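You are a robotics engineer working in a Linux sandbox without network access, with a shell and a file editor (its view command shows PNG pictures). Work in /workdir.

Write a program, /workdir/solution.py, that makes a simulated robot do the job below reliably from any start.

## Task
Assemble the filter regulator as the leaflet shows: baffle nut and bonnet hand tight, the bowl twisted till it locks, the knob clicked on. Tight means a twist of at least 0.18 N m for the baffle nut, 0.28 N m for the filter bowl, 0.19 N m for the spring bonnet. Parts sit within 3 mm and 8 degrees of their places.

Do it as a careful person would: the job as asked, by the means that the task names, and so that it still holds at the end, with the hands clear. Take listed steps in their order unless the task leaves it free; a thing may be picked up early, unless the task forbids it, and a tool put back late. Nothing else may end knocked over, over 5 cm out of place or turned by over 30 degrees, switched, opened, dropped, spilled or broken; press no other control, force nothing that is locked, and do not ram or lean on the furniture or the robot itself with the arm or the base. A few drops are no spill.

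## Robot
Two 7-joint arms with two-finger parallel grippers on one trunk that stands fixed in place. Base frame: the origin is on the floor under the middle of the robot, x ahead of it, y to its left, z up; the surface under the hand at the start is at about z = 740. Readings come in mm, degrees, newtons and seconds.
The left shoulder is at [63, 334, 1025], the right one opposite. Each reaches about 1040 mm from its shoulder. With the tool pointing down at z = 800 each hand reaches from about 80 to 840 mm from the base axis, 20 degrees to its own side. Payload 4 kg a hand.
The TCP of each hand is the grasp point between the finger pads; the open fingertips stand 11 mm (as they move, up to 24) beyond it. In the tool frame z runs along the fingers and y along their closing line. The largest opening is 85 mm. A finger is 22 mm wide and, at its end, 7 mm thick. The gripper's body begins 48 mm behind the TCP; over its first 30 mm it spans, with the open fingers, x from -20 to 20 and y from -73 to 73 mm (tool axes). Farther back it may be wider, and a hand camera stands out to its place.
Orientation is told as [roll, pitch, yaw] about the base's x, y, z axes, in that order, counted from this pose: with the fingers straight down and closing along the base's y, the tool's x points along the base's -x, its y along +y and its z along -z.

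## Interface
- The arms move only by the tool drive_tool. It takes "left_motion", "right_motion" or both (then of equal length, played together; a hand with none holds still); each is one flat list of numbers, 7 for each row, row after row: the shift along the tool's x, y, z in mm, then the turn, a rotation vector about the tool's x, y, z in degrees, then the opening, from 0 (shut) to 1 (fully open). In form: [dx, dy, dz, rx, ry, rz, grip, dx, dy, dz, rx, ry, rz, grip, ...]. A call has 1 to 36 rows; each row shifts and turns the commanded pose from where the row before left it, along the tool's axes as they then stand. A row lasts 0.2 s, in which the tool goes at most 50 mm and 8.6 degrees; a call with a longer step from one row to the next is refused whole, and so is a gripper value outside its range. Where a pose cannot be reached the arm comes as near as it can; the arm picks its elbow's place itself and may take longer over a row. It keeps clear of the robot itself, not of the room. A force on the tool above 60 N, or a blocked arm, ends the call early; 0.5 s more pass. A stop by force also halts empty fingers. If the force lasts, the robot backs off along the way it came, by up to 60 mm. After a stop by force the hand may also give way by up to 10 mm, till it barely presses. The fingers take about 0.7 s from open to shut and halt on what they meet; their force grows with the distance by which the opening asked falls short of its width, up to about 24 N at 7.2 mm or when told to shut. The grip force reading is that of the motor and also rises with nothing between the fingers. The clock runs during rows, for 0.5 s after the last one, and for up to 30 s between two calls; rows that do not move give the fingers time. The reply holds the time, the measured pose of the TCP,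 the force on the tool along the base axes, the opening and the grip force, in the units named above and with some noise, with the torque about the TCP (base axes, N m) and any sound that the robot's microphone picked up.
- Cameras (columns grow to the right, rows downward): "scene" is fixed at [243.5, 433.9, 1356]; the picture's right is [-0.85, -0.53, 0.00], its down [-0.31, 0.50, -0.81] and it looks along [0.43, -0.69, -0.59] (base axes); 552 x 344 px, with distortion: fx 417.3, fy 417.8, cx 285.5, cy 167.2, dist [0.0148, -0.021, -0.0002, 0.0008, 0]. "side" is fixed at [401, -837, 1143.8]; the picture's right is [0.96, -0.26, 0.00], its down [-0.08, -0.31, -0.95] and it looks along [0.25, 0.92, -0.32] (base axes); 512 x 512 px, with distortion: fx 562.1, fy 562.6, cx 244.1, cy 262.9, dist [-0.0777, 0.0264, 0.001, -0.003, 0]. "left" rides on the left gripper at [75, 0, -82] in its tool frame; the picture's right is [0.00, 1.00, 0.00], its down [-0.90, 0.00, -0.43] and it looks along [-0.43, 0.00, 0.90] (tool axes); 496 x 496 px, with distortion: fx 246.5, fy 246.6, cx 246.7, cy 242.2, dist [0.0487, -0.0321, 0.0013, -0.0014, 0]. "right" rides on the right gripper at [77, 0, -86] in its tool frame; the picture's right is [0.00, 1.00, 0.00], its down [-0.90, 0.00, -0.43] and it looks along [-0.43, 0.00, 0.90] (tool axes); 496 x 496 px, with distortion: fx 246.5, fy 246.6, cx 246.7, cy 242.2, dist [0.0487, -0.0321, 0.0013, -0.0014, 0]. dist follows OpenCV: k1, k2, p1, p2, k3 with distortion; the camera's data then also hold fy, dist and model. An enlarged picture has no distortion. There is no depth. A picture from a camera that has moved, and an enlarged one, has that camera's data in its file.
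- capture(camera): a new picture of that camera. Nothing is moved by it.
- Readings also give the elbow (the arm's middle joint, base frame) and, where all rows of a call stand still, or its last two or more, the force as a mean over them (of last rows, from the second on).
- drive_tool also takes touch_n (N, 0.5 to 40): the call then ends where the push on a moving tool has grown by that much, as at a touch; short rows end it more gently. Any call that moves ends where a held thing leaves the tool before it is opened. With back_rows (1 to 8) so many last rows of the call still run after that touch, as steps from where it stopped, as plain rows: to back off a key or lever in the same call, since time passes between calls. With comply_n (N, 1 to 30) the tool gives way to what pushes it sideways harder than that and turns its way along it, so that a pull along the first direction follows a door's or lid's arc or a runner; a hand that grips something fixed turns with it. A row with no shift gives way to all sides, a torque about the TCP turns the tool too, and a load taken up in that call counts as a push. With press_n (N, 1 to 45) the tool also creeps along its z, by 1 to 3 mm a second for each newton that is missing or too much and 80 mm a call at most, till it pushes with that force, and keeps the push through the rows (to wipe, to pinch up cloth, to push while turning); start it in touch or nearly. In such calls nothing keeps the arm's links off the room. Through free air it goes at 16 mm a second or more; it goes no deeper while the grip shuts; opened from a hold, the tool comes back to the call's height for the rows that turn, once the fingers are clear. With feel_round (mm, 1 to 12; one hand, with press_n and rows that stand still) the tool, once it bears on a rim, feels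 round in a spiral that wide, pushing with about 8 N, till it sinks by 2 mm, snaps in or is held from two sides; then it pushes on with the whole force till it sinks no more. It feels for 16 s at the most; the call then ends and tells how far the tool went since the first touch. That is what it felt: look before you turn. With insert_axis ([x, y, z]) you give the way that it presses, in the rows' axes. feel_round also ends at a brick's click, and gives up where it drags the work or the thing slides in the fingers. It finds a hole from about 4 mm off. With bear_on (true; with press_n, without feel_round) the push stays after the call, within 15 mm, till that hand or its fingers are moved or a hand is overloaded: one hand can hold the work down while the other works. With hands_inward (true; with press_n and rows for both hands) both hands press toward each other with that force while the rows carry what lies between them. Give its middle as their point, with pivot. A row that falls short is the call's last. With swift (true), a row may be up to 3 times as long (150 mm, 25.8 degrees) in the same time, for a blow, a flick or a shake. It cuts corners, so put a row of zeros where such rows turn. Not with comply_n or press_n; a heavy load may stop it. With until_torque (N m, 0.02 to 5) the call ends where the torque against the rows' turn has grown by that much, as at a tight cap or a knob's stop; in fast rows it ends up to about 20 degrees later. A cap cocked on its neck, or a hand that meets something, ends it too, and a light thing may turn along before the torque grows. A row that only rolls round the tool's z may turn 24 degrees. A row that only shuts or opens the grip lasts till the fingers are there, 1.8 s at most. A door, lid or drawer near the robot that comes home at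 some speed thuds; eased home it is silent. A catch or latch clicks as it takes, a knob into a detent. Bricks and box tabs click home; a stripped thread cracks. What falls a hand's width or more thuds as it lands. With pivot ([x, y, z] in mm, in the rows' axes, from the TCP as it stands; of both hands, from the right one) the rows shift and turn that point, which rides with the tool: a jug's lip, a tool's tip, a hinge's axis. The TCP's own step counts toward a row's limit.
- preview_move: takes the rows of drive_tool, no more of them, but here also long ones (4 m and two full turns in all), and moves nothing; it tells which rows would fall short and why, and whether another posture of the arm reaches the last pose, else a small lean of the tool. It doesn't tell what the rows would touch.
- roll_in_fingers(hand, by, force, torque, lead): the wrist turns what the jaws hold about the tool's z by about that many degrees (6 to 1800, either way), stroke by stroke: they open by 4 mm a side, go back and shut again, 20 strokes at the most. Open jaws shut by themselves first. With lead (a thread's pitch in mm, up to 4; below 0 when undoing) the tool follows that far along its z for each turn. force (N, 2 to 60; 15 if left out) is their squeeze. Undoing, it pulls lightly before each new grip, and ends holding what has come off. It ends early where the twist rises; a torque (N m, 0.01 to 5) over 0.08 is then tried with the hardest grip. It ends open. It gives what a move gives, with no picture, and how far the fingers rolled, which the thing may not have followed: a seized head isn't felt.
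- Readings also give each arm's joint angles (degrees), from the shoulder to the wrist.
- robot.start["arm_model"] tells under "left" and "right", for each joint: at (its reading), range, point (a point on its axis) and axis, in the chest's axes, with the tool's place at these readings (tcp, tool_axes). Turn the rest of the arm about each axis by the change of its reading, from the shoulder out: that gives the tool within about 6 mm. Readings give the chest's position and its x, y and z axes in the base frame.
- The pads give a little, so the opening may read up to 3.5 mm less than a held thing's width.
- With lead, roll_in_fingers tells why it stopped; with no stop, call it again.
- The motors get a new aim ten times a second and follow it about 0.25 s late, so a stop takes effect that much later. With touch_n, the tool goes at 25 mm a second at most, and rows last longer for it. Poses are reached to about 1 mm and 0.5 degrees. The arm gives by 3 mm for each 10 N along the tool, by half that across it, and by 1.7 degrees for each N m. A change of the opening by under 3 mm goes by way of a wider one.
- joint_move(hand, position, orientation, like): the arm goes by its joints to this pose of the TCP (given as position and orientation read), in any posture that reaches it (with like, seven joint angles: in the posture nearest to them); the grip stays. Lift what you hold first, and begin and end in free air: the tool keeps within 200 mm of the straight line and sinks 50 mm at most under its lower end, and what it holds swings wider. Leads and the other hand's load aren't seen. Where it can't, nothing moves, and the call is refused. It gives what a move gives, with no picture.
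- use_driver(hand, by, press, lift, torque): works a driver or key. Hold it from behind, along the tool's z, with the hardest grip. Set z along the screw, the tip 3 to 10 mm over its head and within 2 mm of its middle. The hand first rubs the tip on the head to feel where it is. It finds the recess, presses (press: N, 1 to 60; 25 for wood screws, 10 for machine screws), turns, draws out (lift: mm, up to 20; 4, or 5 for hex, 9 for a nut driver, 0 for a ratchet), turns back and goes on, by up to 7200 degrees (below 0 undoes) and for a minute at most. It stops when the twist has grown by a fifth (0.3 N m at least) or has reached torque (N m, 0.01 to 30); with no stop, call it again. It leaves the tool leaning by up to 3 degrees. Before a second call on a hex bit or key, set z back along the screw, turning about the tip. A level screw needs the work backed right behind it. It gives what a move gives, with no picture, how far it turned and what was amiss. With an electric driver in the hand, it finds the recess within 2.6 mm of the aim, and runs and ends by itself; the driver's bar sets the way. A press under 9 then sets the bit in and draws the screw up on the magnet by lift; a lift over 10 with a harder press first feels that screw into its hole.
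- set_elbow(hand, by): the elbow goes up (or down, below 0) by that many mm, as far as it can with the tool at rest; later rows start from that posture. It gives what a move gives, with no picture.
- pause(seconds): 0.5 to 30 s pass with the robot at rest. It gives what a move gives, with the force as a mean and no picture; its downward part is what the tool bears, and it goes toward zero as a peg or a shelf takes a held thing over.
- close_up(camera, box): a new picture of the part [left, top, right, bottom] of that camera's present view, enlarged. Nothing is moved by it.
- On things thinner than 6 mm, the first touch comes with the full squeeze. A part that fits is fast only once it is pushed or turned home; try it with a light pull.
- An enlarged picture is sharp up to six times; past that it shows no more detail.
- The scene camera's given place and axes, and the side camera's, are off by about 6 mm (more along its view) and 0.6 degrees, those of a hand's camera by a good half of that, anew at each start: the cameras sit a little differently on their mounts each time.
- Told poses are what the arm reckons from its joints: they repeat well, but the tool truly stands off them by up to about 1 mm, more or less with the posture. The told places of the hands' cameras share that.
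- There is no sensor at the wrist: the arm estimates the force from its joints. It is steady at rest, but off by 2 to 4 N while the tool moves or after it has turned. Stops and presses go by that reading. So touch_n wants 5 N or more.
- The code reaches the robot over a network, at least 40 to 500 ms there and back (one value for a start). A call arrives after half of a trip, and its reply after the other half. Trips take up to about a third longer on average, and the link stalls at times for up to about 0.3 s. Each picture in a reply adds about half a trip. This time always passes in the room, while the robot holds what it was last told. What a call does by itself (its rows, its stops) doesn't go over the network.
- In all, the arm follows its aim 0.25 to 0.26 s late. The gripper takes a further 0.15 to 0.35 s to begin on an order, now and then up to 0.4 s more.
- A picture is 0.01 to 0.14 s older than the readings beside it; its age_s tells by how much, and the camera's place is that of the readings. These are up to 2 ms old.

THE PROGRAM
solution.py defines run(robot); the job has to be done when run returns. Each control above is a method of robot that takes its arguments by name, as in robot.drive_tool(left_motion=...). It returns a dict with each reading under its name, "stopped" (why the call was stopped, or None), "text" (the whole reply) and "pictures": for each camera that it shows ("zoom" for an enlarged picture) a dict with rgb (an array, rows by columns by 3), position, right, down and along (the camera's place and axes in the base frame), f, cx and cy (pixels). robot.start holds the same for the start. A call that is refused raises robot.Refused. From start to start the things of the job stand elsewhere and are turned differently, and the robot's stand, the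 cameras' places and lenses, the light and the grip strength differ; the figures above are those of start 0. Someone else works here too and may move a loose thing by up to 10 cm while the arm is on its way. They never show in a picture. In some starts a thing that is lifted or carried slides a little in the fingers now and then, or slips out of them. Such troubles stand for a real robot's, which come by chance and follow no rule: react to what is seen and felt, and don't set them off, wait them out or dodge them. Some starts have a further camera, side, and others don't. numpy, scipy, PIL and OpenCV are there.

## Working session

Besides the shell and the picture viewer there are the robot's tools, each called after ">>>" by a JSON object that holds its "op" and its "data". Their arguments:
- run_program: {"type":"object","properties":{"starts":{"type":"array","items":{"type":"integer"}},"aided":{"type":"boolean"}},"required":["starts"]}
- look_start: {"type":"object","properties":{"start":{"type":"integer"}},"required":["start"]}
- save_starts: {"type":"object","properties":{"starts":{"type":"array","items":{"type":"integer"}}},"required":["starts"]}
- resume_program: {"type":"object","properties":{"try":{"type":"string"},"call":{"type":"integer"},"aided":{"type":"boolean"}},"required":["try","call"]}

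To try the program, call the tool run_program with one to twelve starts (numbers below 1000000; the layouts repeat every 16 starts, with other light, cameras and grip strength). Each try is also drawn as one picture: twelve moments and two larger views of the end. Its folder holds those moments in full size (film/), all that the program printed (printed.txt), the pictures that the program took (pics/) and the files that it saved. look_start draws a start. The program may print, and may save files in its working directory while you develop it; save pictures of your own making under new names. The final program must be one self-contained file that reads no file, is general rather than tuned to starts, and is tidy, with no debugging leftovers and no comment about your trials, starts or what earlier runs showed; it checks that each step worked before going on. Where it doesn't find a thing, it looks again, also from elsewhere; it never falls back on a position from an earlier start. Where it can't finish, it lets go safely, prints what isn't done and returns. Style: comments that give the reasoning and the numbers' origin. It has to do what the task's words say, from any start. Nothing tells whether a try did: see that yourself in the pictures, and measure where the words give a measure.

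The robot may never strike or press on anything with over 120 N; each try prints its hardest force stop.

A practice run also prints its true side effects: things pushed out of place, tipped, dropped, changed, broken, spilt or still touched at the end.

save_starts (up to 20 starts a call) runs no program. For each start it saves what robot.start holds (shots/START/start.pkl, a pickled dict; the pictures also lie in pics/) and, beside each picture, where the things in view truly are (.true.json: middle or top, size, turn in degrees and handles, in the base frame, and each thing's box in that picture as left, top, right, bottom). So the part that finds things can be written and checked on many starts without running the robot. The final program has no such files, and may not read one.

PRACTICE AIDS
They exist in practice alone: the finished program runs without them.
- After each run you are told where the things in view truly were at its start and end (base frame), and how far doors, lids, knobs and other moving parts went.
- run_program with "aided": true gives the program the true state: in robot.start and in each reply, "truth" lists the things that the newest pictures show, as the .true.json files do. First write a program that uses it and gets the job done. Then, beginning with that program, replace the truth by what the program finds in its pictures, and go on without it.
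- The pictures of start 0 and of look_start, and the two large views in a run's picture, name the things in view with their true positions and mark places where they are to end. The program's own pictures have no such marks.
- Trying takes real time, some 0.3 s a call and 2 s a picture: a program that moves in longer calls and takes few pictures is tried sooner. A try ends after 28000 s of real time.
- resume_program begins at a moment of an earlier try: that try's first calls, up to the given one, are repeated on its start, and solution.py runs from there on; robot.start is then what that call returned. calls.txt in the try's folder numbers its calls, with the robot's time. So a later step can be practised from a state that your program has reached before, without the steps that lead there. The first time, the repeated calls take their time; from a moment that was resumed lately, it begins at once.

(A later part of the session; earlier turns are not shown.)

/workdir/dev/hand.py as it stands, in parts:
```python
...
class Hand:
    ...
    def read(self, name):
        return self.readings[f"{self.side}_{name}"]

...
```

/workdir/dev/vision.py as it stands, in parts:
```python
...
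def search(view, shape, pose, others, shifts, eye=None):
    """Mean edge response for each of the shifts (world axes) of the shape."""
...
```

>>> {"op": "run_program", "data": {"starts": [112,113,114,115,124,125,127,905,128,129,130,131]}}

```text
start 112: the program ran to its end; ended at 1074 s after 555 calls; force stops 0; side effects: none; picture: runs/036_start112/film.png
truly, at the start (base frame, mm): regulator head middle [708.0, -194.0, 783.0], turned 72.0 degrees; swirl ring middle [558.0, -44.0, 746.0], turned -140.0 degrees; filter element middle [725.0, 16.0, 756.0], turned -125.0 degrees; valve poppet middle [644.0, -79.0, 749.0], turned 94.0 degrees; diaphragm middle [602.0, -181.0, 748.0], turned -178.0 degrees; range spring middle [502.0, -199.0, 756.0], turned -37.0 degrees; baffle nut middle [603.0, 73.0, 745.0], turned -170.0 degrees; filter bowl middle [518.0, 106.0, 781.0], turned -92.0 degrees; spring bonnet middle [713.0, -334.0, 765.0], turned -100.0 degrees; setting knob middle [589.0, -251.0, 751.0], turned 164.0 degrees; coil spring middle [538.0, 250.0, 747.0], turned 120.0 degrees; cylinder cap middle [614.0, 216.0, 744.0], turned -55.0 degrees; coil spring middle [542.0, 300.0, 747.0], turned 50.0 degrees; cylinder cap middle [610.0, 288.0, 744.0], turned -90.0 degrees; cylinder cap middle [692.0, 216.0, 744.0], turned 15.0 degrees; coil spring middle [538.0, 350.0, 747.0], turned -20.0 degrees
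truly, at the end (base frame, mm): regulator head middle [661.0, 31.0, 783.0], turned -100.0 degrees; swirl ring middle [669.0, 70.0, 782.0], turned 162.0 degrees; filter element middle [668.0, 71.0, 801.0], turned -104.0 degrees; valve poppet middle [655.0, -8.0, 767.0], turned 119.0 degrees; diaphragm middle [655.0, -8.0, 784.0], turned 133.0 degrees; range spring middle [655.0, -9.0, 796.0], turned -86.0 degrees; baffle nut middle [668.0, 70.0, 822.0], turned 162.0 degrees; filter bowl middle [668.0, 70.0, 817.0], turned 178.0 degrees; spring bonnet middle [654.0, -8.0, 802.0], turned 81.0 degrees; setting knob middle [654.0, -8.0, 827.0], turned 164.0 degrees; coil spring middle [542.0, 400.0, 747.0], turned -90.0 degrees; thin piston middle [542.0, 460.0, 750.0], turned -90.0 degrees; coil spring middle [538.0, 350.0, 747.0], turned -20.0 degrees; coil spring middle [542.0, 300.0, 747.0], turned 50.0 degrees; switching valve middle [545.0, -598.0, 773.0], turned -90.0 degrees; coil spring middle [538.0, 250.0, 747.0], turned 120.0 degrees
Looking again: the swirl ring is not where it was.
The baffle nut is tight: 0.55 N m measured, 0.18 asked.
The filter bowl is tight: 0.76 N m measured, 0.28 asked.
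The spring bonnet is tight: 0.44 N m measured, 0.19 asked.
The filter regulator is assembled.

start 113: the program ran to its end; ended at 1373 s after 609 calls; force stops 0; side effects: none; picture: runs/036_start113/film.png
truly, at the start (base frame, mm): regulator head middle [657.0, 36.0, 783.0], turned -21.0 degrees; swirl ring middle [504.0, -64.0, 746.0], turned 33.0 degrees; filter element middle [701.0, 228.0, 756.0], turned -69.0 degrees; valve poppet middle [611.0, -50.0, 749.0], turned 146.0 degrees; diaphragm middle [725.0, -212.0, 748.0], turned 7.0 degrees; range spring middle [614.0, -88.0, 756.0], turned -46.0 degrees; baffle nut middle [516.0, 47.0, 745.0], turned -130.0 degrees; filter bowl middle [562.0, 235.0, 781.0], turned 126.0 degrees; spring bonnet middle [712.0, -86.0, 765.0], turned 149.0 degrees; setting knob middle [636.0, -247.0, 751.0], turned 136.0 degrees; cylinder cap middle [614.0, 316.0, 744.0], turned -55.0 degrees; coil spring middle [538.0, 350.0, 747.0], turned 120.0 degrees; cylinder cap middle [692.0, 316.0, 744.0], turned 15.0 degrees; coil spring middle [542.0, 400.0, 747.0], turned 50.0 degrees; cylinder cap middle [610.0, 388.0, 744.0], turned -90.0 degrees; cylinder cap middle [688.0, 388.0, 744.0], turned -20.0 degrees
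truly, at the end (base frame, mm): regulator head middle [619.0, 71.0, 783.0], turned -110.0 degrees; swirl ring middle [633.0, 109.0, 782.0], turned 37.0 degrees; filter element middle [633.0, 108.0, 801.0], turned -50.0 degrees; valve poppet middle [606.0, 33.0, 767.0], turned 167.0 degrees; diaphragm middle [606.0, 34.0, 784.0], turned 27.0 degrees; range spring middle [605.0, 34.0, 796.0], turned -26.0 degrees; baffle nut middle [633.0, 109.0, 822.0], turned -166.0 degrees; filter bowl middle [633.0, 109.0, 817.0], turned 36.0 degrees; spring bonnet middle [606.0, 34.0, 802.0], turned -32.0 degrees; setting knob middle [606.0, 34.0, 827.0], turned 136.0 degrees; coil spring middle [538.0, 450.0, 747.0], turned -20.0 degrees; coil spring middle [542.0, 400.0, 747.0], turned 50.0 degrees; switching valve middle [545.0, -498.0, 773.0], turned -90.0 degrees; coil spring middle [538.0, 350.0, 747.0], turned 120.0 degrees; coil spring middle [542.0, 500.0, 747.0], turned -90.0 degrees; switching valve middle [545.0, -562.0, 773.0], turned -90.0 degrees
Looking again: the filter element is not where it was.
The baffle nut is tight: 0.49 N m measured, 0.18 asked.
The filter bowl is tight: 0.57 N m measured, 0.28 asked.
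Looking again: the valve poppet slipped out of the fingers.
While backing off, stopped in row 1 (right hand): the held thing left the tool; the commanded pose is now the measured one.
The spring bonnet is tight: 0.41 N m measured, 0.19 asked.
The filter regulator is assembled.

start 114: the program ran to its end; ended at 1615 s after 670 calls; force stops 0; side effects: none; picture: runs/036_start114/film.png
truly, at the start (base frame, mm): regulator head middle [606.0, 1.0, 783.0], turned -37.0 degrees; swirl ring middle [531.0, 192.0, 746.0], turned 70.0 degrees; filter element middle [522.0, 127.0, 756.0], turned -79.0 degrees; valve poppet middle [754.0, 155.0, 749.0], turned -89.0 degrees; diaphragm middle [753.0, -152.0, 748.0], turned 104.0 degrees; range spring middle [701.0, -134.0, 756.0], turned 104.0 degrees; baffle nut middle [647.0, 141.0, 745.0], turned -123.0 degrees; filter bowl middle [617.0, 222.0, 781.0], turned 172.0 degrees; spring bonnet middle [630.0, -196.0, 765.0], turned -52.0 degrees; setting knob middle [757.0, 62.0, 751.0], turned -133.0 degrees; switching valve middle [545.0, -448.0, 773.0], turned -90.0 degrees; switching valve middle [633.0, -448.0, 773.0], turned -90.0 degrees; switching valve middle [545.0, -512.0, 773.0], turned -90.0 degrees; switching valve middle [633.0, -512.0, 773.0], turned -90.0 degrees; blanking plate middle [730.0, -480.0, 749.0], turned -90.0 degrees; seal plate middle [520.0, -606.0, 752.0], turned -90.0 degrees
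truly, at the end (base frame, mm): regulator head middle [561.0, -1.0, 783.0], turned -90.0 degrees; swirl ring middle [560.0, 39.0, 782.0], turned 73.0 degrees; filter element middle [561.0, 38.0, 801.0], turned -79.0 degrees; valve poppet middle [562.0, -41.0, 767.0], turned 69.0 degrees; diaphragm middle [561.0, -41.0, 784.0], turned 64.0 degrees; range spring middle [561.0, -40.0, 796.0], turned 64.0 degrees; baffle nut middle [560.0, 39.0, 822.0], turned -138.0 degrees; filter bowl middle [560.0, 39.0, 817.0], turned 82.0 degrees; spring bonnet middle [561.0, -41.0, 802.0], turned 127.0 degrees; setting knob middle [561.0, -41.0, 827.0], turned -137.0 degrees; switching valve middle [545.0, -448.0, 773.0], turned -90.0 degrees; coil spring middle [538.0, 400.0, 747.0], turned 120.0 degrees; coil spring middle [542.0, 450.0, 747.0], turned 50.0 degrees; switching valve middle [545.0, -512.0, 773.0], turned -90.0 degrees; coil spring middle [538.0, 500.0, 747.0], turned -20.0 degrees; cylinder cap middle [610.0, 438.0, 744.0], turned -90.0 degrees
The baffle nut is tight: 0.43 N m measured, 0.18 asked.
The filter bowl is tight: 0.78 N m measured, 0.28 asked.
Looking again: the valve poppet slipped out of the fingers.
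While backing off, stopped in row 1 (left hand): the held thing left the tool; the commanded pose is now the measured one.
Looking again: the valve poppet slipped out of the fingers.
Looking again: the valve poppet slipped out of the fingers.
Looking again: the valve poppet slipped out of the fingers.
The spring bonnet is tight: 0.30 N m measured, 0.19 asked.
The filter regulator is assembled.

start 115: the program ran to its end; ended at 1086 s after 578 calls; force stops 0; side effects: none; picture: runs/036_start115/film.png
truly, at the start (base frame, mm): regulator head middle [687.0, -7.0, 783.0], turned -64.0 degrees; swirl ring middle [579.0, 70.0, 746.0], turned 40.0 degrees; filter element middle [586.0, -47.0, 756.0], turned 31.0 degrees; valve poppet middle [527.0, -79.0, 749.0], turned -175.0 degrees; diaphragm middle [668.0, 129.0, 748.0], turned 103.0 degrees; range spring middle [779.0, -263.0, 756.0], turned 159.0 degrees; baffle nut middle [792.0, -105.0, 745.0], turned -121.0 degrees; filter bowl middle [650.0, 246.0, 781.0], turned 172.0 degrees; spring bonnet middle [568.0, -178.0, 765.0], turned -63.0 degrees; setting knob middle [654.0, -228.0, 751.0], turned -111.0 degrees; coil spring middle [588.0, 350.0, 747.0], turned 120.0 degrees; cylinder cap middle [664.0, 316.0, 744.0], turned -55.0 degrees; coil spring middle [592.0, 400.0, 747.0], turned 50.0 degrees; cylinder cap middle [660.0, 388.0, 744.0], turned -90.0 degrees; cylinder cap middle [742.0, 316.0, 744.0], turned 15.0 degrees; coil spring middle [588.0, 450.0, 747.0], turned -20.0 degrees
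truly, at the end (base frame, mm): regulator head middle [658.0, -9.0, 783.0], turned -90.0 degrees; swirl ring middle [658.0, 30.0, 782.0], turned 36.0 degrees; filter element middle [658.0, 31.0, 801.0], turned 31.0 degrees; valve poppet middle [658.0, -49.0, 767.0], turned 136.0 degrees; diaphragm middle [658.0, -49.0, 784.0], turned 43.0 degrees; range spring middle [658.0, -49.0, 796.0], turned 119.0 degrees; baffle nut middle [658.0, 31.0, 822.0], turned -147.0 degrees; filter bowl middle [658.0, 31.0, 817.0], turned 82.0 degrees; spring bonnet middle [658.0, -49.0, 802.0], turned 117.0 degrees; setting knob middle [658.0, -49.0, 827.0], turned -111.0 degrees; coil spring middle [588.0, 450.0, 747.0], turned -20.0 degrees; coil spring middle [592.0, 400.0, 747.0], turned 50.0 degrees; switching valve middle [595.0, -498.0, 773.0], turned -90.0 degrees; coil spring middle [588.0, 350.0, 747.0], turned 120.0 degrees; coil spring middle [592.0, 500.0, 747.0], turned -90.0 degrees; switching valve middle [595.0, -562.0, 773.0], turned -90.0 degrees
The baffle nut is tight: 0.61 N m measured, 0.18 asked.
The filter bowl is tight: 0.77 N m measured, 0.28 asked.
The spring bonnet is tight: 0.37 N m measured, 0.19 asked.
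The filter regulator is assembled.

start 124: the program ran to its end; ended at 1118 s after 595 calls; force stops 0; side effects: none; picture: runs/036_start124/film.png
truly, at the start (base frame, mm): regulator head middle [709.0, -74.0, 783.0], turned 5.0 degrees; swirl ring middle [581.0, 83.0, 746.0], turned 32.0 degrees; filter element middle [679.0, 165.0, 756.0], turned -172.0 degrees; valve poppet middle [654.0, 70.0, 749.0], turned -30.0 degrees; diaphragm middle [799.0, -163.0, 748.0], turned -94.0 degrees; range spring middle [632.0, -276.0, 756.0], turned -168.0 degrees; baffle nut middle [734.0, 188.0, 745.0], turned -145.0 degrees; filter bowl middle [546.0, -135.0, 781.0], turned 70.0 degrees; spring bonnet middle [693.0, -172.0, 765.0], turned -25.0 degrees; setting knob middle [737.0, 104.0, 751.0], turned -69.0 degrees; coil spring middle [588.0, 300.0, 747.0], turned 120.0 degrees; coil spring middle [592.0, 350.0, 747.0], turned 50.0 degrees; cylinder cap middle [664.0, 266.0, 744.0], turned -55.0 degrees
truly, at the end (base frame, mm): regulator head middle [578.0, -41.0, 783.0], turned 119.0 degrees; swirl ring middle [597.0, -77.0, 782.0], turned -2.0 degrees; filter element middle [597.0, -77.0, 801.0], turned -172.0 degrees; valve poppet middle [559.0, -7.0, 767.0], turned -49.0 degrees; diaphragm middle [559.0, -6.0, 784.0], turned -105.0 degrees; range spring middle [560.0, -6.0, 796.0], turned -178.0 degrees; baffle nut middle [598.0, -76.0, 822.0], turned -170.0 degrees; filter bowl middle [598.0, -76.0, 817.0], turned -20.0 degrees; spring bonnet middle [559.0, -7.0, 802.0], turned 157.0 degrees; setting knob middle [559.0, -7.0, 827.0], turned -69.0 degrees; coil spring middle [588.0, 400.0, 747.0], turned -20.0 degrees;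 coil spring middle [592.0, 450.0, 747.0], turned -90.0 degrees; coil spring middle [592.0, 350.0, 747.0], turned 50.0 degrees; thin piston middle [592.0, 510.0, 750.0], turned -90.0 degrees; switching valve middle [595.0, -548.0, 773.0], turned -90.0 degrees; coil spring middle [588.0, 300.0, 747.0], turned 120.0 degrees
The baffle nut is tight: 0.41 N m measured, 0.18 asked.
The filter bowl is tight: 0.61 N m measured, 0.28 asked.
The spring bonnet is tight: 0.35 N m measured, 0.19 asked.
The filter regulator is assembled.

start 125: the program ran to its end; ended at 1078 s after 571 calls; force stops 0; side effects: none; picture: runs/036_start125/film.png
truly, at the start (base frame, mm): regulator head middle [719.0, -16.0, 783.0], turned 9.0 degrees; swirl ring middle [714.0, 93.0, 746.0], turned 122.0 degrees; filter element middle [699.0, 299.0, 756.0], turned -54.0 degrees; valve poppet middle [558.0, 281.0, 749.0], turned 153.0 degrees; diaphragm middle [582.0, -125.0, 748.0], turned -82.0 degrees; range spring middle [599.0, 72.0, 756.0], turned 162.0 degrees; baffle nut middle [685.0, 237.0, 745.0], turned 70.0 degrees; filter bowl middle [764.0, 190.0, 781.0], turned -52.0 degrees; spring bonnet middle [755.0, -162.0, 765.0], turned 164.0 degrees; setting knob middle [602.0, 124.0, 751.0], turned -12.0 degrees; coil spring middle [588.0, 400.0, 747.0], turned 120.0 degrees; coil spring middle [592.0, 450.0, 747.0], turned 50.0 degrees; cylinder cap middle [664.0, 366.0, 744.0], turned -55.0 degrees; switching valve middle [595.0, -448.0, 773.0], turned -90.0 degrees; cylinder cap middle [660.0, 438.0, 744.0], turned -90.0 degrees; coil spring middle [588.0, 500.0, 747.0], turned -20.0 degrees
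truly, at the end (base frame, mm): regulator head middle [633.0, -11.0, 783.0], turned -110.0 degrees; swirl ring middle [647.0, 27.0, 782.0], turned 121.0 degrees; filter element middle [647.0, 27.0, 801.0], turned -54.0 degrees; valve poppet middle [620.0, -48.0, 767.0], turned 153.0 degrees; diaphragm middle [619.0, -48.0, 784.0], turned -62.0 degrees; range spring middle [620.0, -48.0, 796.0], turned -168.0 degrees; baffle nut middle [646.0, 27.0, 822.0], turned 54.0 degrees; filter bowl middle [646.0, 27.0, 817.0], turned -142.0 degrees; spring bonnet middle [619.0, -48.0, 802.0], turned -17.0 degrees; setting knob middle [619.0, -48.0, 827.0], turned -12.0 degrees; switching valve middle [595.0, -448.0, 773.0], turned -90.0 degrees; coil spring middle [588.0, 400.0, 747.0], turned 120.0 degrees; coil spring middle [592.0, 450.0, 747.0], turned 50.0 degrees; switching valve middle [595.0, -512.0, 773.0], turned -90.0 degrees; coil spring middle [588.0, 500.0, 747.0], turned -20.0 degrees; coil spring middle [592.0, 550.0, 747.0], turned -90.0 degrees
The baffle nut is tight: 0.45 N m measured, 0.18 asked.
The filter bowl is tight: 0.71 N m measured, 0.28 asked.
The spring bonnet is tight: 0.36 N m measured, 0.19 asked.
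The filter regulator is assembled.

start 127: the program ran to its end; ended at 1162 s after 525 calls; force stops 0; side effects: none; picture: runs/036_start127/film.png
truly, at the start (base frame, mm): regulator head middle [723.0, -138.0, 783.0], turned -89.0 degrees; swirl ring middle [606.0, -287.0, 746.0], turned -4.0 degrees; filter element middle [594.0, 141.0, 756.0], turned -117.0 degrees; valve poppet middle [628.0, -161.0, 749.0], turned -74.0 degrees; diaphragm middle [596.0, -225.0, 748.0], turned -103.0 degrees; range spring middle [652.0, -7.0, 756.0], turned 75.0 degrees; baffle nut middle [584.0, 53.0, 745.0], turned 96.0 degrees; filter bowl middle [655.0, 67.0, 781.0], turned 34.0 degrees; spring bonnet middle [720.0, -304.0, 765.0], turned 11.0 degrees; setting knob middle [786.0, -88.0, 751.0], turned -88.0 degrees; coil spring middle [588.0, 250.0, 747.0], turned 120.0 degrees; cylinder cap middle [664.0, 216.0, 744.0], turned -55.0 degrees; coil spring middle [592.0, 300.0, 747.0], turned 50.0 degrees; cylinder cap middle [660.0, 288.0, 744.0], turned -90.0 degrees; cylinder cap middle [742.0, 216.0, 744.0], turned 15.0 degrees; coil spring middle [588.0, 350.0, 747.0], turned -20.0 degrees
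truly, at the end (base frame, mm): regulator head middle [552.0, -80.0, 783.0], turned -90.0 degrees; swirl ring middle [552.0, -40.0, 782.0], turned 1.0 degrees; filter element middle [552.0, -40.0, 801.0], turned -117.0 degrees; valve poppet middle [552.0, -120.0, 767.0], turned -110.0 degrees; diaphragm middle [551.0, -120.0, 784.0], turned -143.0 degrees; range spring middle [552.0, -119.0, 796.0], turned 45.0 degrees; baffle nut middle [552.0, -40.0, 822.0], turned 77.0 degrees; filter bowl middle [552.0, -40.0, 817.0], turned -57.0 degrees; spring bonnet middle [552.0, -120.0, 802.0], turned -170.0 degrees; setting knob middle [552.0, -120.0, 827.0], turned -88.0 degrees; coil spring middle [592.0, 400.0, 747.0], turned -90.0 degrees; thin piston middle [592.0, 460.0, 750.0], turned -90.0 degrees; coil spring middle [588.0, 350.0, 747.0], turned -20.0 degrees; coil spring middle [592.0, 300.0, 747.0], turned 50.0 degrees; switching valve middle [595.0, -598.0, 773.0], turned -90.0 degrees; coil spring middle [588.0, 250.0, 747.0], turned 120.0 degrees
The baffle nut is tight: 0.53 N m measured, 0.18 asked.
The filter bowl is tight: 0.57 N m measured, 0.28 asked.
The spring bonnet is tight: 0.36 N m measured, 0.19 asked.
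The filter regulator is assembled.

start 905: the program ran to its end; ended at 1092 s after 548 calls; force stops 0; side effects: none; picture: runs/036_start905/film.png
truly, at the start (base frame, mm): regulator head middle [729.0, -105.0, 783.0], turned -101.0 degrees; swirl ring middle [623.0, -151.0, 746.0], turned 37.0 degrees; filter element middle [574.0, -86.0, 756.0], turned 123.0 degrees; valve poppet middle [602.0, 106.0, 749.0], turned 146.0 degrees; diaphragm middle [548.0, -9.0, 748.0], turned 147.0 degrees; range spring middle [686.0, 55.0, 756.0], turned -129.0 degrees; baffle nut middle [550.0, 68.0, 745.0], turned 72.0 degrees; filter bowl middle [532.0, -186.0, 781.0], turned -19.0 degrees; spring bonnet middle [568.0, -323.0, 765.0], turned 96.0 degrees; setting knob middle [691.0, -279.0, 751.0], turned -131.0 degrees; coil spring middle [538.0, 250.0, 747.0], turned 120.0 degrees; cylinder cap middle [614.0, 216.0, 744.0], turned -55.0 degrees; coil spring middle [542.0, 300.0, 747.0], turned 50.0 degrees; cylinder cap middle [610.0, 288.0, 744.0], turned -90.0 degrees; coil spring middle [538.0, 350.0, 747.0], turned -20.0 degrees; cylinder cap middle [692.0, 216.0, 744.0], turned 15.0 degrees
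truly, at the end (base frame, mm): regulator head middle [640.0, -9.0, 783.0], turned -81.0 degrees; swirl ring middle [634.0, 30.0, 782.0], turned 35.0 degrees; filter element middle [634.0, 31.0, 801.0], turned 122.0 degrees; valve poppet middle [647.0, -49.0, 767.0], turned 145.0 degrees; diaphragm middle [647.0, -48.0, 784.0], turned 116.0 degrees; range spring middle [648.0, -48.0, 796.0], turned -151.0 degrees; baffle nut middle [634.0, 31.0, 822.0], turned 42.0 degrees; filter bowl middle [634.0, 31.0, 817.0], turned -118.0 degrees; spring bonnet middle [647.0, -48.0, 802.0], turned -84.0 degrees; setting knob middle [647.0, -48.0, 827.0], turned -131.0 degrees; coil spring middle [542.0, 400.0, 747.0], turned -90.0 degrees; thin piston middle [542.0, 460.0, 750.0], turned -90.0 degrees; coil spring middle [538.0, 350.0, 747.0], turned -20.0 degrees; coil spring middle [542.0, 300.0, 747.0], turned 50.0 degrees; switching valve middle [545.0, -598.0, 773.0], turned -90.0 degrees; coil spring middle [538.0, 250.0, 747.0], turned 120.0 degrees
The baffle nut is tight: 0.33 N m measured, 0.18 asked.
Looking again: the filter bowl is not where it was.
The filter bowl is tight: 0.84 N m measured, 0.28 asked.
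The spring bonnet is tight: 0.45 N m measured, 0.19 asked.
The filter regulator is assembled.

start 128: the program ran to its end; ended at 1079 s after 523 calls; force stops 0; side effects: none; picture: runs/036_start128/film.png
truly, at the start (base frame, mm): regulator head middle [708.0, -194.0, 783.0], turned 72.0 degrees; swirl ring middle [558.0, -44.0, 746.0], turned -140.0 degrees; filter element middle [725.0, 16.0, 756.0], turned -125.0 degrees; valve poppet middle [644.0, -79.0, 749.0], turned 94.0 degrees; diaphragm middle [602.0, -181.0, 748.0], turned -178.0 degrees; range spring middle [502.0, -199.0, 756.0], turned -37.0 degrees; baffle nut middle [603.0, 73.0, 745.0], turned -170.0 degrees; filter bowl middle [518.0, 106.0, 781.0], turned -92.0 degrees; spring bonnet middle [713.0, -334.0, 765.0], turned -100.0 degrees; setting knob middle [589.0, -251.0, 751.0], turned 164.0 degrees; coil spring middle [538.0, 250.0, 747.0], turned 120.0 degrees; cylinder cap middle [614.0, 216.0, 744.0], turned -55.0 degrees; coil spring middle [542.0, 300.0, 747.0], turned 50.0 degrees; cylinder cap middle [610.0, 288.0, 744.0], turned -90.0 degrees; cylinder cap middle [692.0, 216.0, 744.0], turned 15.0 degrees; coil spring middle [538.0, 350.0, 747.0], turned -20.0 degrees
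truly, at the end (base frame, mm): regulator head middle [661.0, 31.0, 783.0], turned -100.0 degrees; swirl ring middle [668.0, 70.0, 782.0], turned -143.0 degrees; filter element middle [668.0, 70.0, 801.0], turned -114.0 degrees; valve poppet middle [655.0, -9.0, 767.0], turned 119.0 degrees; diaphragm middle [655.0, -9.0, 784.0], turned 132.0 degrees; range spring middle [655.0, -9.0, 796.0], turned -87.0 degrees; baffle nut middle [668.0, 70.0, 822.0], turned 153.0 degrees; filter bowl middle [668.0, 70.0, 817.0], turned 178.0 degrees; spring bonnet middle [655.0, -9.0, 802.0], turned 80.0 degrees; setting knob middle [655.0, -9.0, 827.0], turned 164.0 degrees; coil spring middle [542.0, 400.0, 747.0], turned -90.0 degrees; thin piston middle [542.0, 460.0, 750.0], turned -90.0 degrees; coil spring middle [538.0, 350.0, 747.0], turned -20.0 degrees; coil spring middle [542.0, 300.0, 747.0], turned 50.0 degrees; switching valve middle [545.0, -598.0, 773.0], turned -90.0 degrees; coil spring middle [538.0, 250.0, 747.0], turned 120.0 degrees
The baffle nut is tight: 0.51 N m measured, 0.18 asked.
The filter bowl is tight: 0.80 N m measured, 0.28 asked.
The spring bonnet is tight: 0.45 N m measured, 0.19 asked.
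The filter regulator is assembled.

start 129: the program ran to its end; ended at 1034 s after 541 calls; force stops 0; side effects: none; picture: runs/036_start129/film.png
truly, at the start (base frame, mm): regulator head middle [657.0, 36.0, 783.0], turned -21.0 degrees; swirl ring middle [504.0, -64.0, 746.0], turned 33.0 degrees; filter element middle [701.0, 228.0, 756.0], turned -69.0 degrees; valve poppet middle [611.0, -50.0, 749.0], turned 146.0 degrees; diaphragm middle [725.0, -212.0, 748.0], turned 7.0 degrees; range spring middle [614.0, -88.0, 756.0], turned -46.0 degrees; baffle nut middle [516.0, 47.0, 745.0], turned -130.0 degrees; filter bowl middle [562.0, 235.0, 781.0], turned 126.0 degrees; spring bonnet middle [712.0, -86.0, 765.0], turned 149.0 degrees; setting knob middle [636.0, -247.0, 751.0], turned 136.0 degrees; cylinder cap middle [614.0, 316.0, 744.0], turned -55.0 degrees; coil spring middle [538.0, 350.0, 747.0], turned 120.0 degrees; cylinder cap middle [692.0, 316.0, 744.0], turned 15.0 degrees; coil spring middle [542.0, 400.0, 747.0], turned 50.0 degrees; cylinder cap middle [610.0, 388.0, 744.0], turned -90.0 degrees; switching valve middle [545.0, -498.0, 773.0], turned -90.0 degrees
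truly, at the end (base frame, mm): regulator head middle [611.0, 77.0, 783.0], turned -110.0 degrees; swirl ring middle [624.0, 115.0, 782.0], turned 38.0 degrees; filter element middle [625.0, 115.0, 801.0], turned -69.0 degrees; valve poppet middle [597.0, 40.0, 767.0], turned -161.0 degrees; diaphragm middle [597.0, 40.0, 784.0], turned 27.0 degrees; range spring middle [598.0, 40.0, 796.0], turned -26.0 degrees; baffle nut middle [625.0, 115.0, 822.0], turned -156.0 degrees; filter bowl middle [625.0, 115.0, 817.0], turned 36.0 degrees; spring bonnet middle [597.0, 40.0, 802.0], turned -25.0 degrees; setting knob middle [597.0, 40.0, 827.0], turned 136.0 degrees; coil spring middle [538.0, 450.0, 747.0], turned -20.0 degrees; coil spring middle [542.0, 400.0, 747.0], turned 50.0 degrees; switching valve middle [545.0, -498.0, 773.0], turned -90.0 degrees; coil spring middle [538.0, 350.0, 747.0], turned 120.0 degrees; coil spring middle [542.0, 500.0, 747.0], turned -90.0 degrees; switching valve middle [545.0, -562.0, 773.0], turned -90.0 degrees
The baffle nut is tight: 0.46 N m measured, 0.18 asked.
The filter bowl is tight: 0.56 N m measured, 0.28 asked.
The spring bonnet is tight: 0.35 N m measured, 0.19 asked.
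The filter regulator is assembled.

start 130: the program ran to its end; ended at 1180 s after 592 calls; force stops 0; side effects: none; picture: runs/036_start130/film.png
truly, at the start (base frame, mm): regulator head middle [606.0, 1.0, 783.0], turned -37.0 degrees; swirl ring middle [531.0, 192.0, 746.0], turned 70.0 degrees; filter element middle [522.0, 127.0, 756.0], turned -79.0 degrees; valve poppet middle [754.0, 155.0, 749.0], turned -89.0 degrees; diaphragm middle [753.0, -152.0, 748.0], turned 104.0 degrees; range spring middle [701.0, -134.0, 756.0], turned 104.0 degrees; baffle nut middle [647.0, 141.0, 745.0], turned -123.0 degrees; filter bowl middle [617.0, 222.0, 781.0], turned 172.0 degrees; spring bonnet middle [630.0, -196.0, 765.0], turned -52.0 degrees; setting knob middle [757.0, 62.0, 751.0], turned -133.0 degrees; switching valve middle [545.0, -448.0, 773.0], turned -90.0 degrees; cylinder cap middle [614.0, 366.0, 744.0], turned -55.0 degrees; coil spring middle [538.0, 400.0, 747.0], turned 120.0 degrees; switching valve middle [633.0, -448.0, 773.0], turned -90.0 degrees; cylinder cap middle [692.0, 366.0, 744.0], turned 15.0 degrees; coil spring middle [542.0, 450.0, 747.0], turned 50.0 degrees
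truly, at the end (base frame, mm): regulator head middle [561.0, -1.0, 783.0], turned -89.0 degrees; swirl ring middle [560.0, 40.0, 782.0], turned 74.0 degrees; filter element middle [561.0, 39.0, 801.0], turned -78.0 degrees; valve poppet middle [562.0, -40.0, 767.0], turned -93.0 degrees; diaphragm middle [562.0, -40.0, 784.0], turned 64.0 degrees; range spring middle [562.0, -40.0, 796.0], turned 75.0 degrees; baffle nut middle [561.0, 39.0, 822.0], turned -138.0 degrees; filter bowl middle [561.0, 39.0, 817.0], turned 83.0 degrees; spring bonnet middle [562.0, -41.0, 802.0], turned 128.0 degrees; setting knob middle [562.0, -41.0, 827.0], turned -133.0 degrees; switching valve middle [545.0, -448.0, 773.0], turned -90.0 degrees; coil spring middle [538.0, 400.0, 747.0], turned 120.0 degrees; coil spring middle [542.0, 450.0, 747.0], turned 50.0 degrees; switching valve middle [545.0, -512.0, 773.0], turned -90.0 degrees; coil spring middle [538.0, 500.0, 747.0], turned -20.0 degrees; coil spring middle [542.0, 550.0, 747.0], turned -90.0 degrees
The baffle nut is tight: 0.32 N m measured, 0.18 asked.
The filter bowl is tight: 0.94 N m measured, 0.28 asked.
Looking again: the valve poppet is not where it was.
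The spring bonnet is tight: 0.36 N m measured, 0.19 asked.
The filter regulator is assembled.

start 131: the program ran to its end; ended at 1074 s after 564 calls; force stops 0; side effects: none; picture: runs/036_start131/film.png
truly, at the start (base frame, mm): regulator head middle [687.0, -7.0, 783.0], turned -64.0 degrees; swirl ring middle [579.0, 71.0, 746.0], turned 40.0 degrees; filter element middle [586.0, -47.0, 756.0], turned 31.0 degrees; valve poppet middle [527.0, -79.0, 749.0], turned -175.0 degrees; diaphragm middle [668.0, 130.0, 748.0], turned 103.0 degrees; range spring middle [779.0, -262.0, 756.0], turned 159.0 degrees; baffle nut middle [792.0, -104.0, 745.0], turned -121.0 degrees; filter bowl middle [650.0, 246.0, 781.0], turned 172.0 degrees; spring bonnet middle [568.0, -178.0, 765.0], turned -63.0 degrees; setting knob middle [654.0, -228.0, 751.0], turned -111.0 degrees; coil spring middle [588.0, 350.0, 747.0], turned 120.0 degrees; cylinder cap middle [664.0, 316.0, 744.0], turned -55.0 degrees; coil spring middle [592.0, 400.0, 747.0], turned 50.0 degrees; cylinder cap middle [660.0, 388.0, 744.0], turned -90.0 degrees; coil spring middle [588.0, 450.0, 747.0], turned -20.0 degrees; cylinder cap middle [742.0, 316.0, 744.0], turned 15.0 degrees
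truly, at the end (base frame, mm): regulator head middle [660.0, -8.0, 783.0], turned -91.0 degrees; swirl ring middle [660.0, 32.0, 782.0], turned 33.0 degrees; filter element middle [660.0, 31.0, 801.0], turned 30.0 degrees; valve poppet middle [659.0, -48.0, 767.0], turned 135.0 degrees; diaphragm middle [659.0, -48.0, 784.0], turned 43.0 degrees; range spring middle [658.0, -48.0, 796.0], turned 121.0 degrees; baffle nut middle [660.0, 32.0, 822.0], turned -144.0 degrees; filter bowl middle [660.0, 32.0, 817.0], turned 82.0 degrees; spring bonnet middle [659.0, -48.0, 802.0], turned 117.0 degrees; setting knob middle [659.0, -48.0, 827.0], turned -111.0 degrees; coil spring middle [588.0, 450.0, 747.0], turned -20.0 degrees; coil spring middle [592.0, 400.0, 747.0], turned 50.0 degrees; switching valve middle [595.0, -498.0, 773.0], turned -90.0 degrees; coil spring middle [588.0, 350.0, 747.0], turned 120.0 degrees; coil spring middle [592.0, 500.0, 747.0], turned -90.0 degrees; switching valve middle [595.0, -562.0, 773.0], turned -90.0 degrees
The baffle nut is tight: 0.49 N m measured, 0.18 asked.
The filter bowl is tight: 0.74 N m measured, 0.28 asked.
The spring bonnet is tight: 0.32 N m measured, 0.19 asked.
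The filter regulator is assembled.
```

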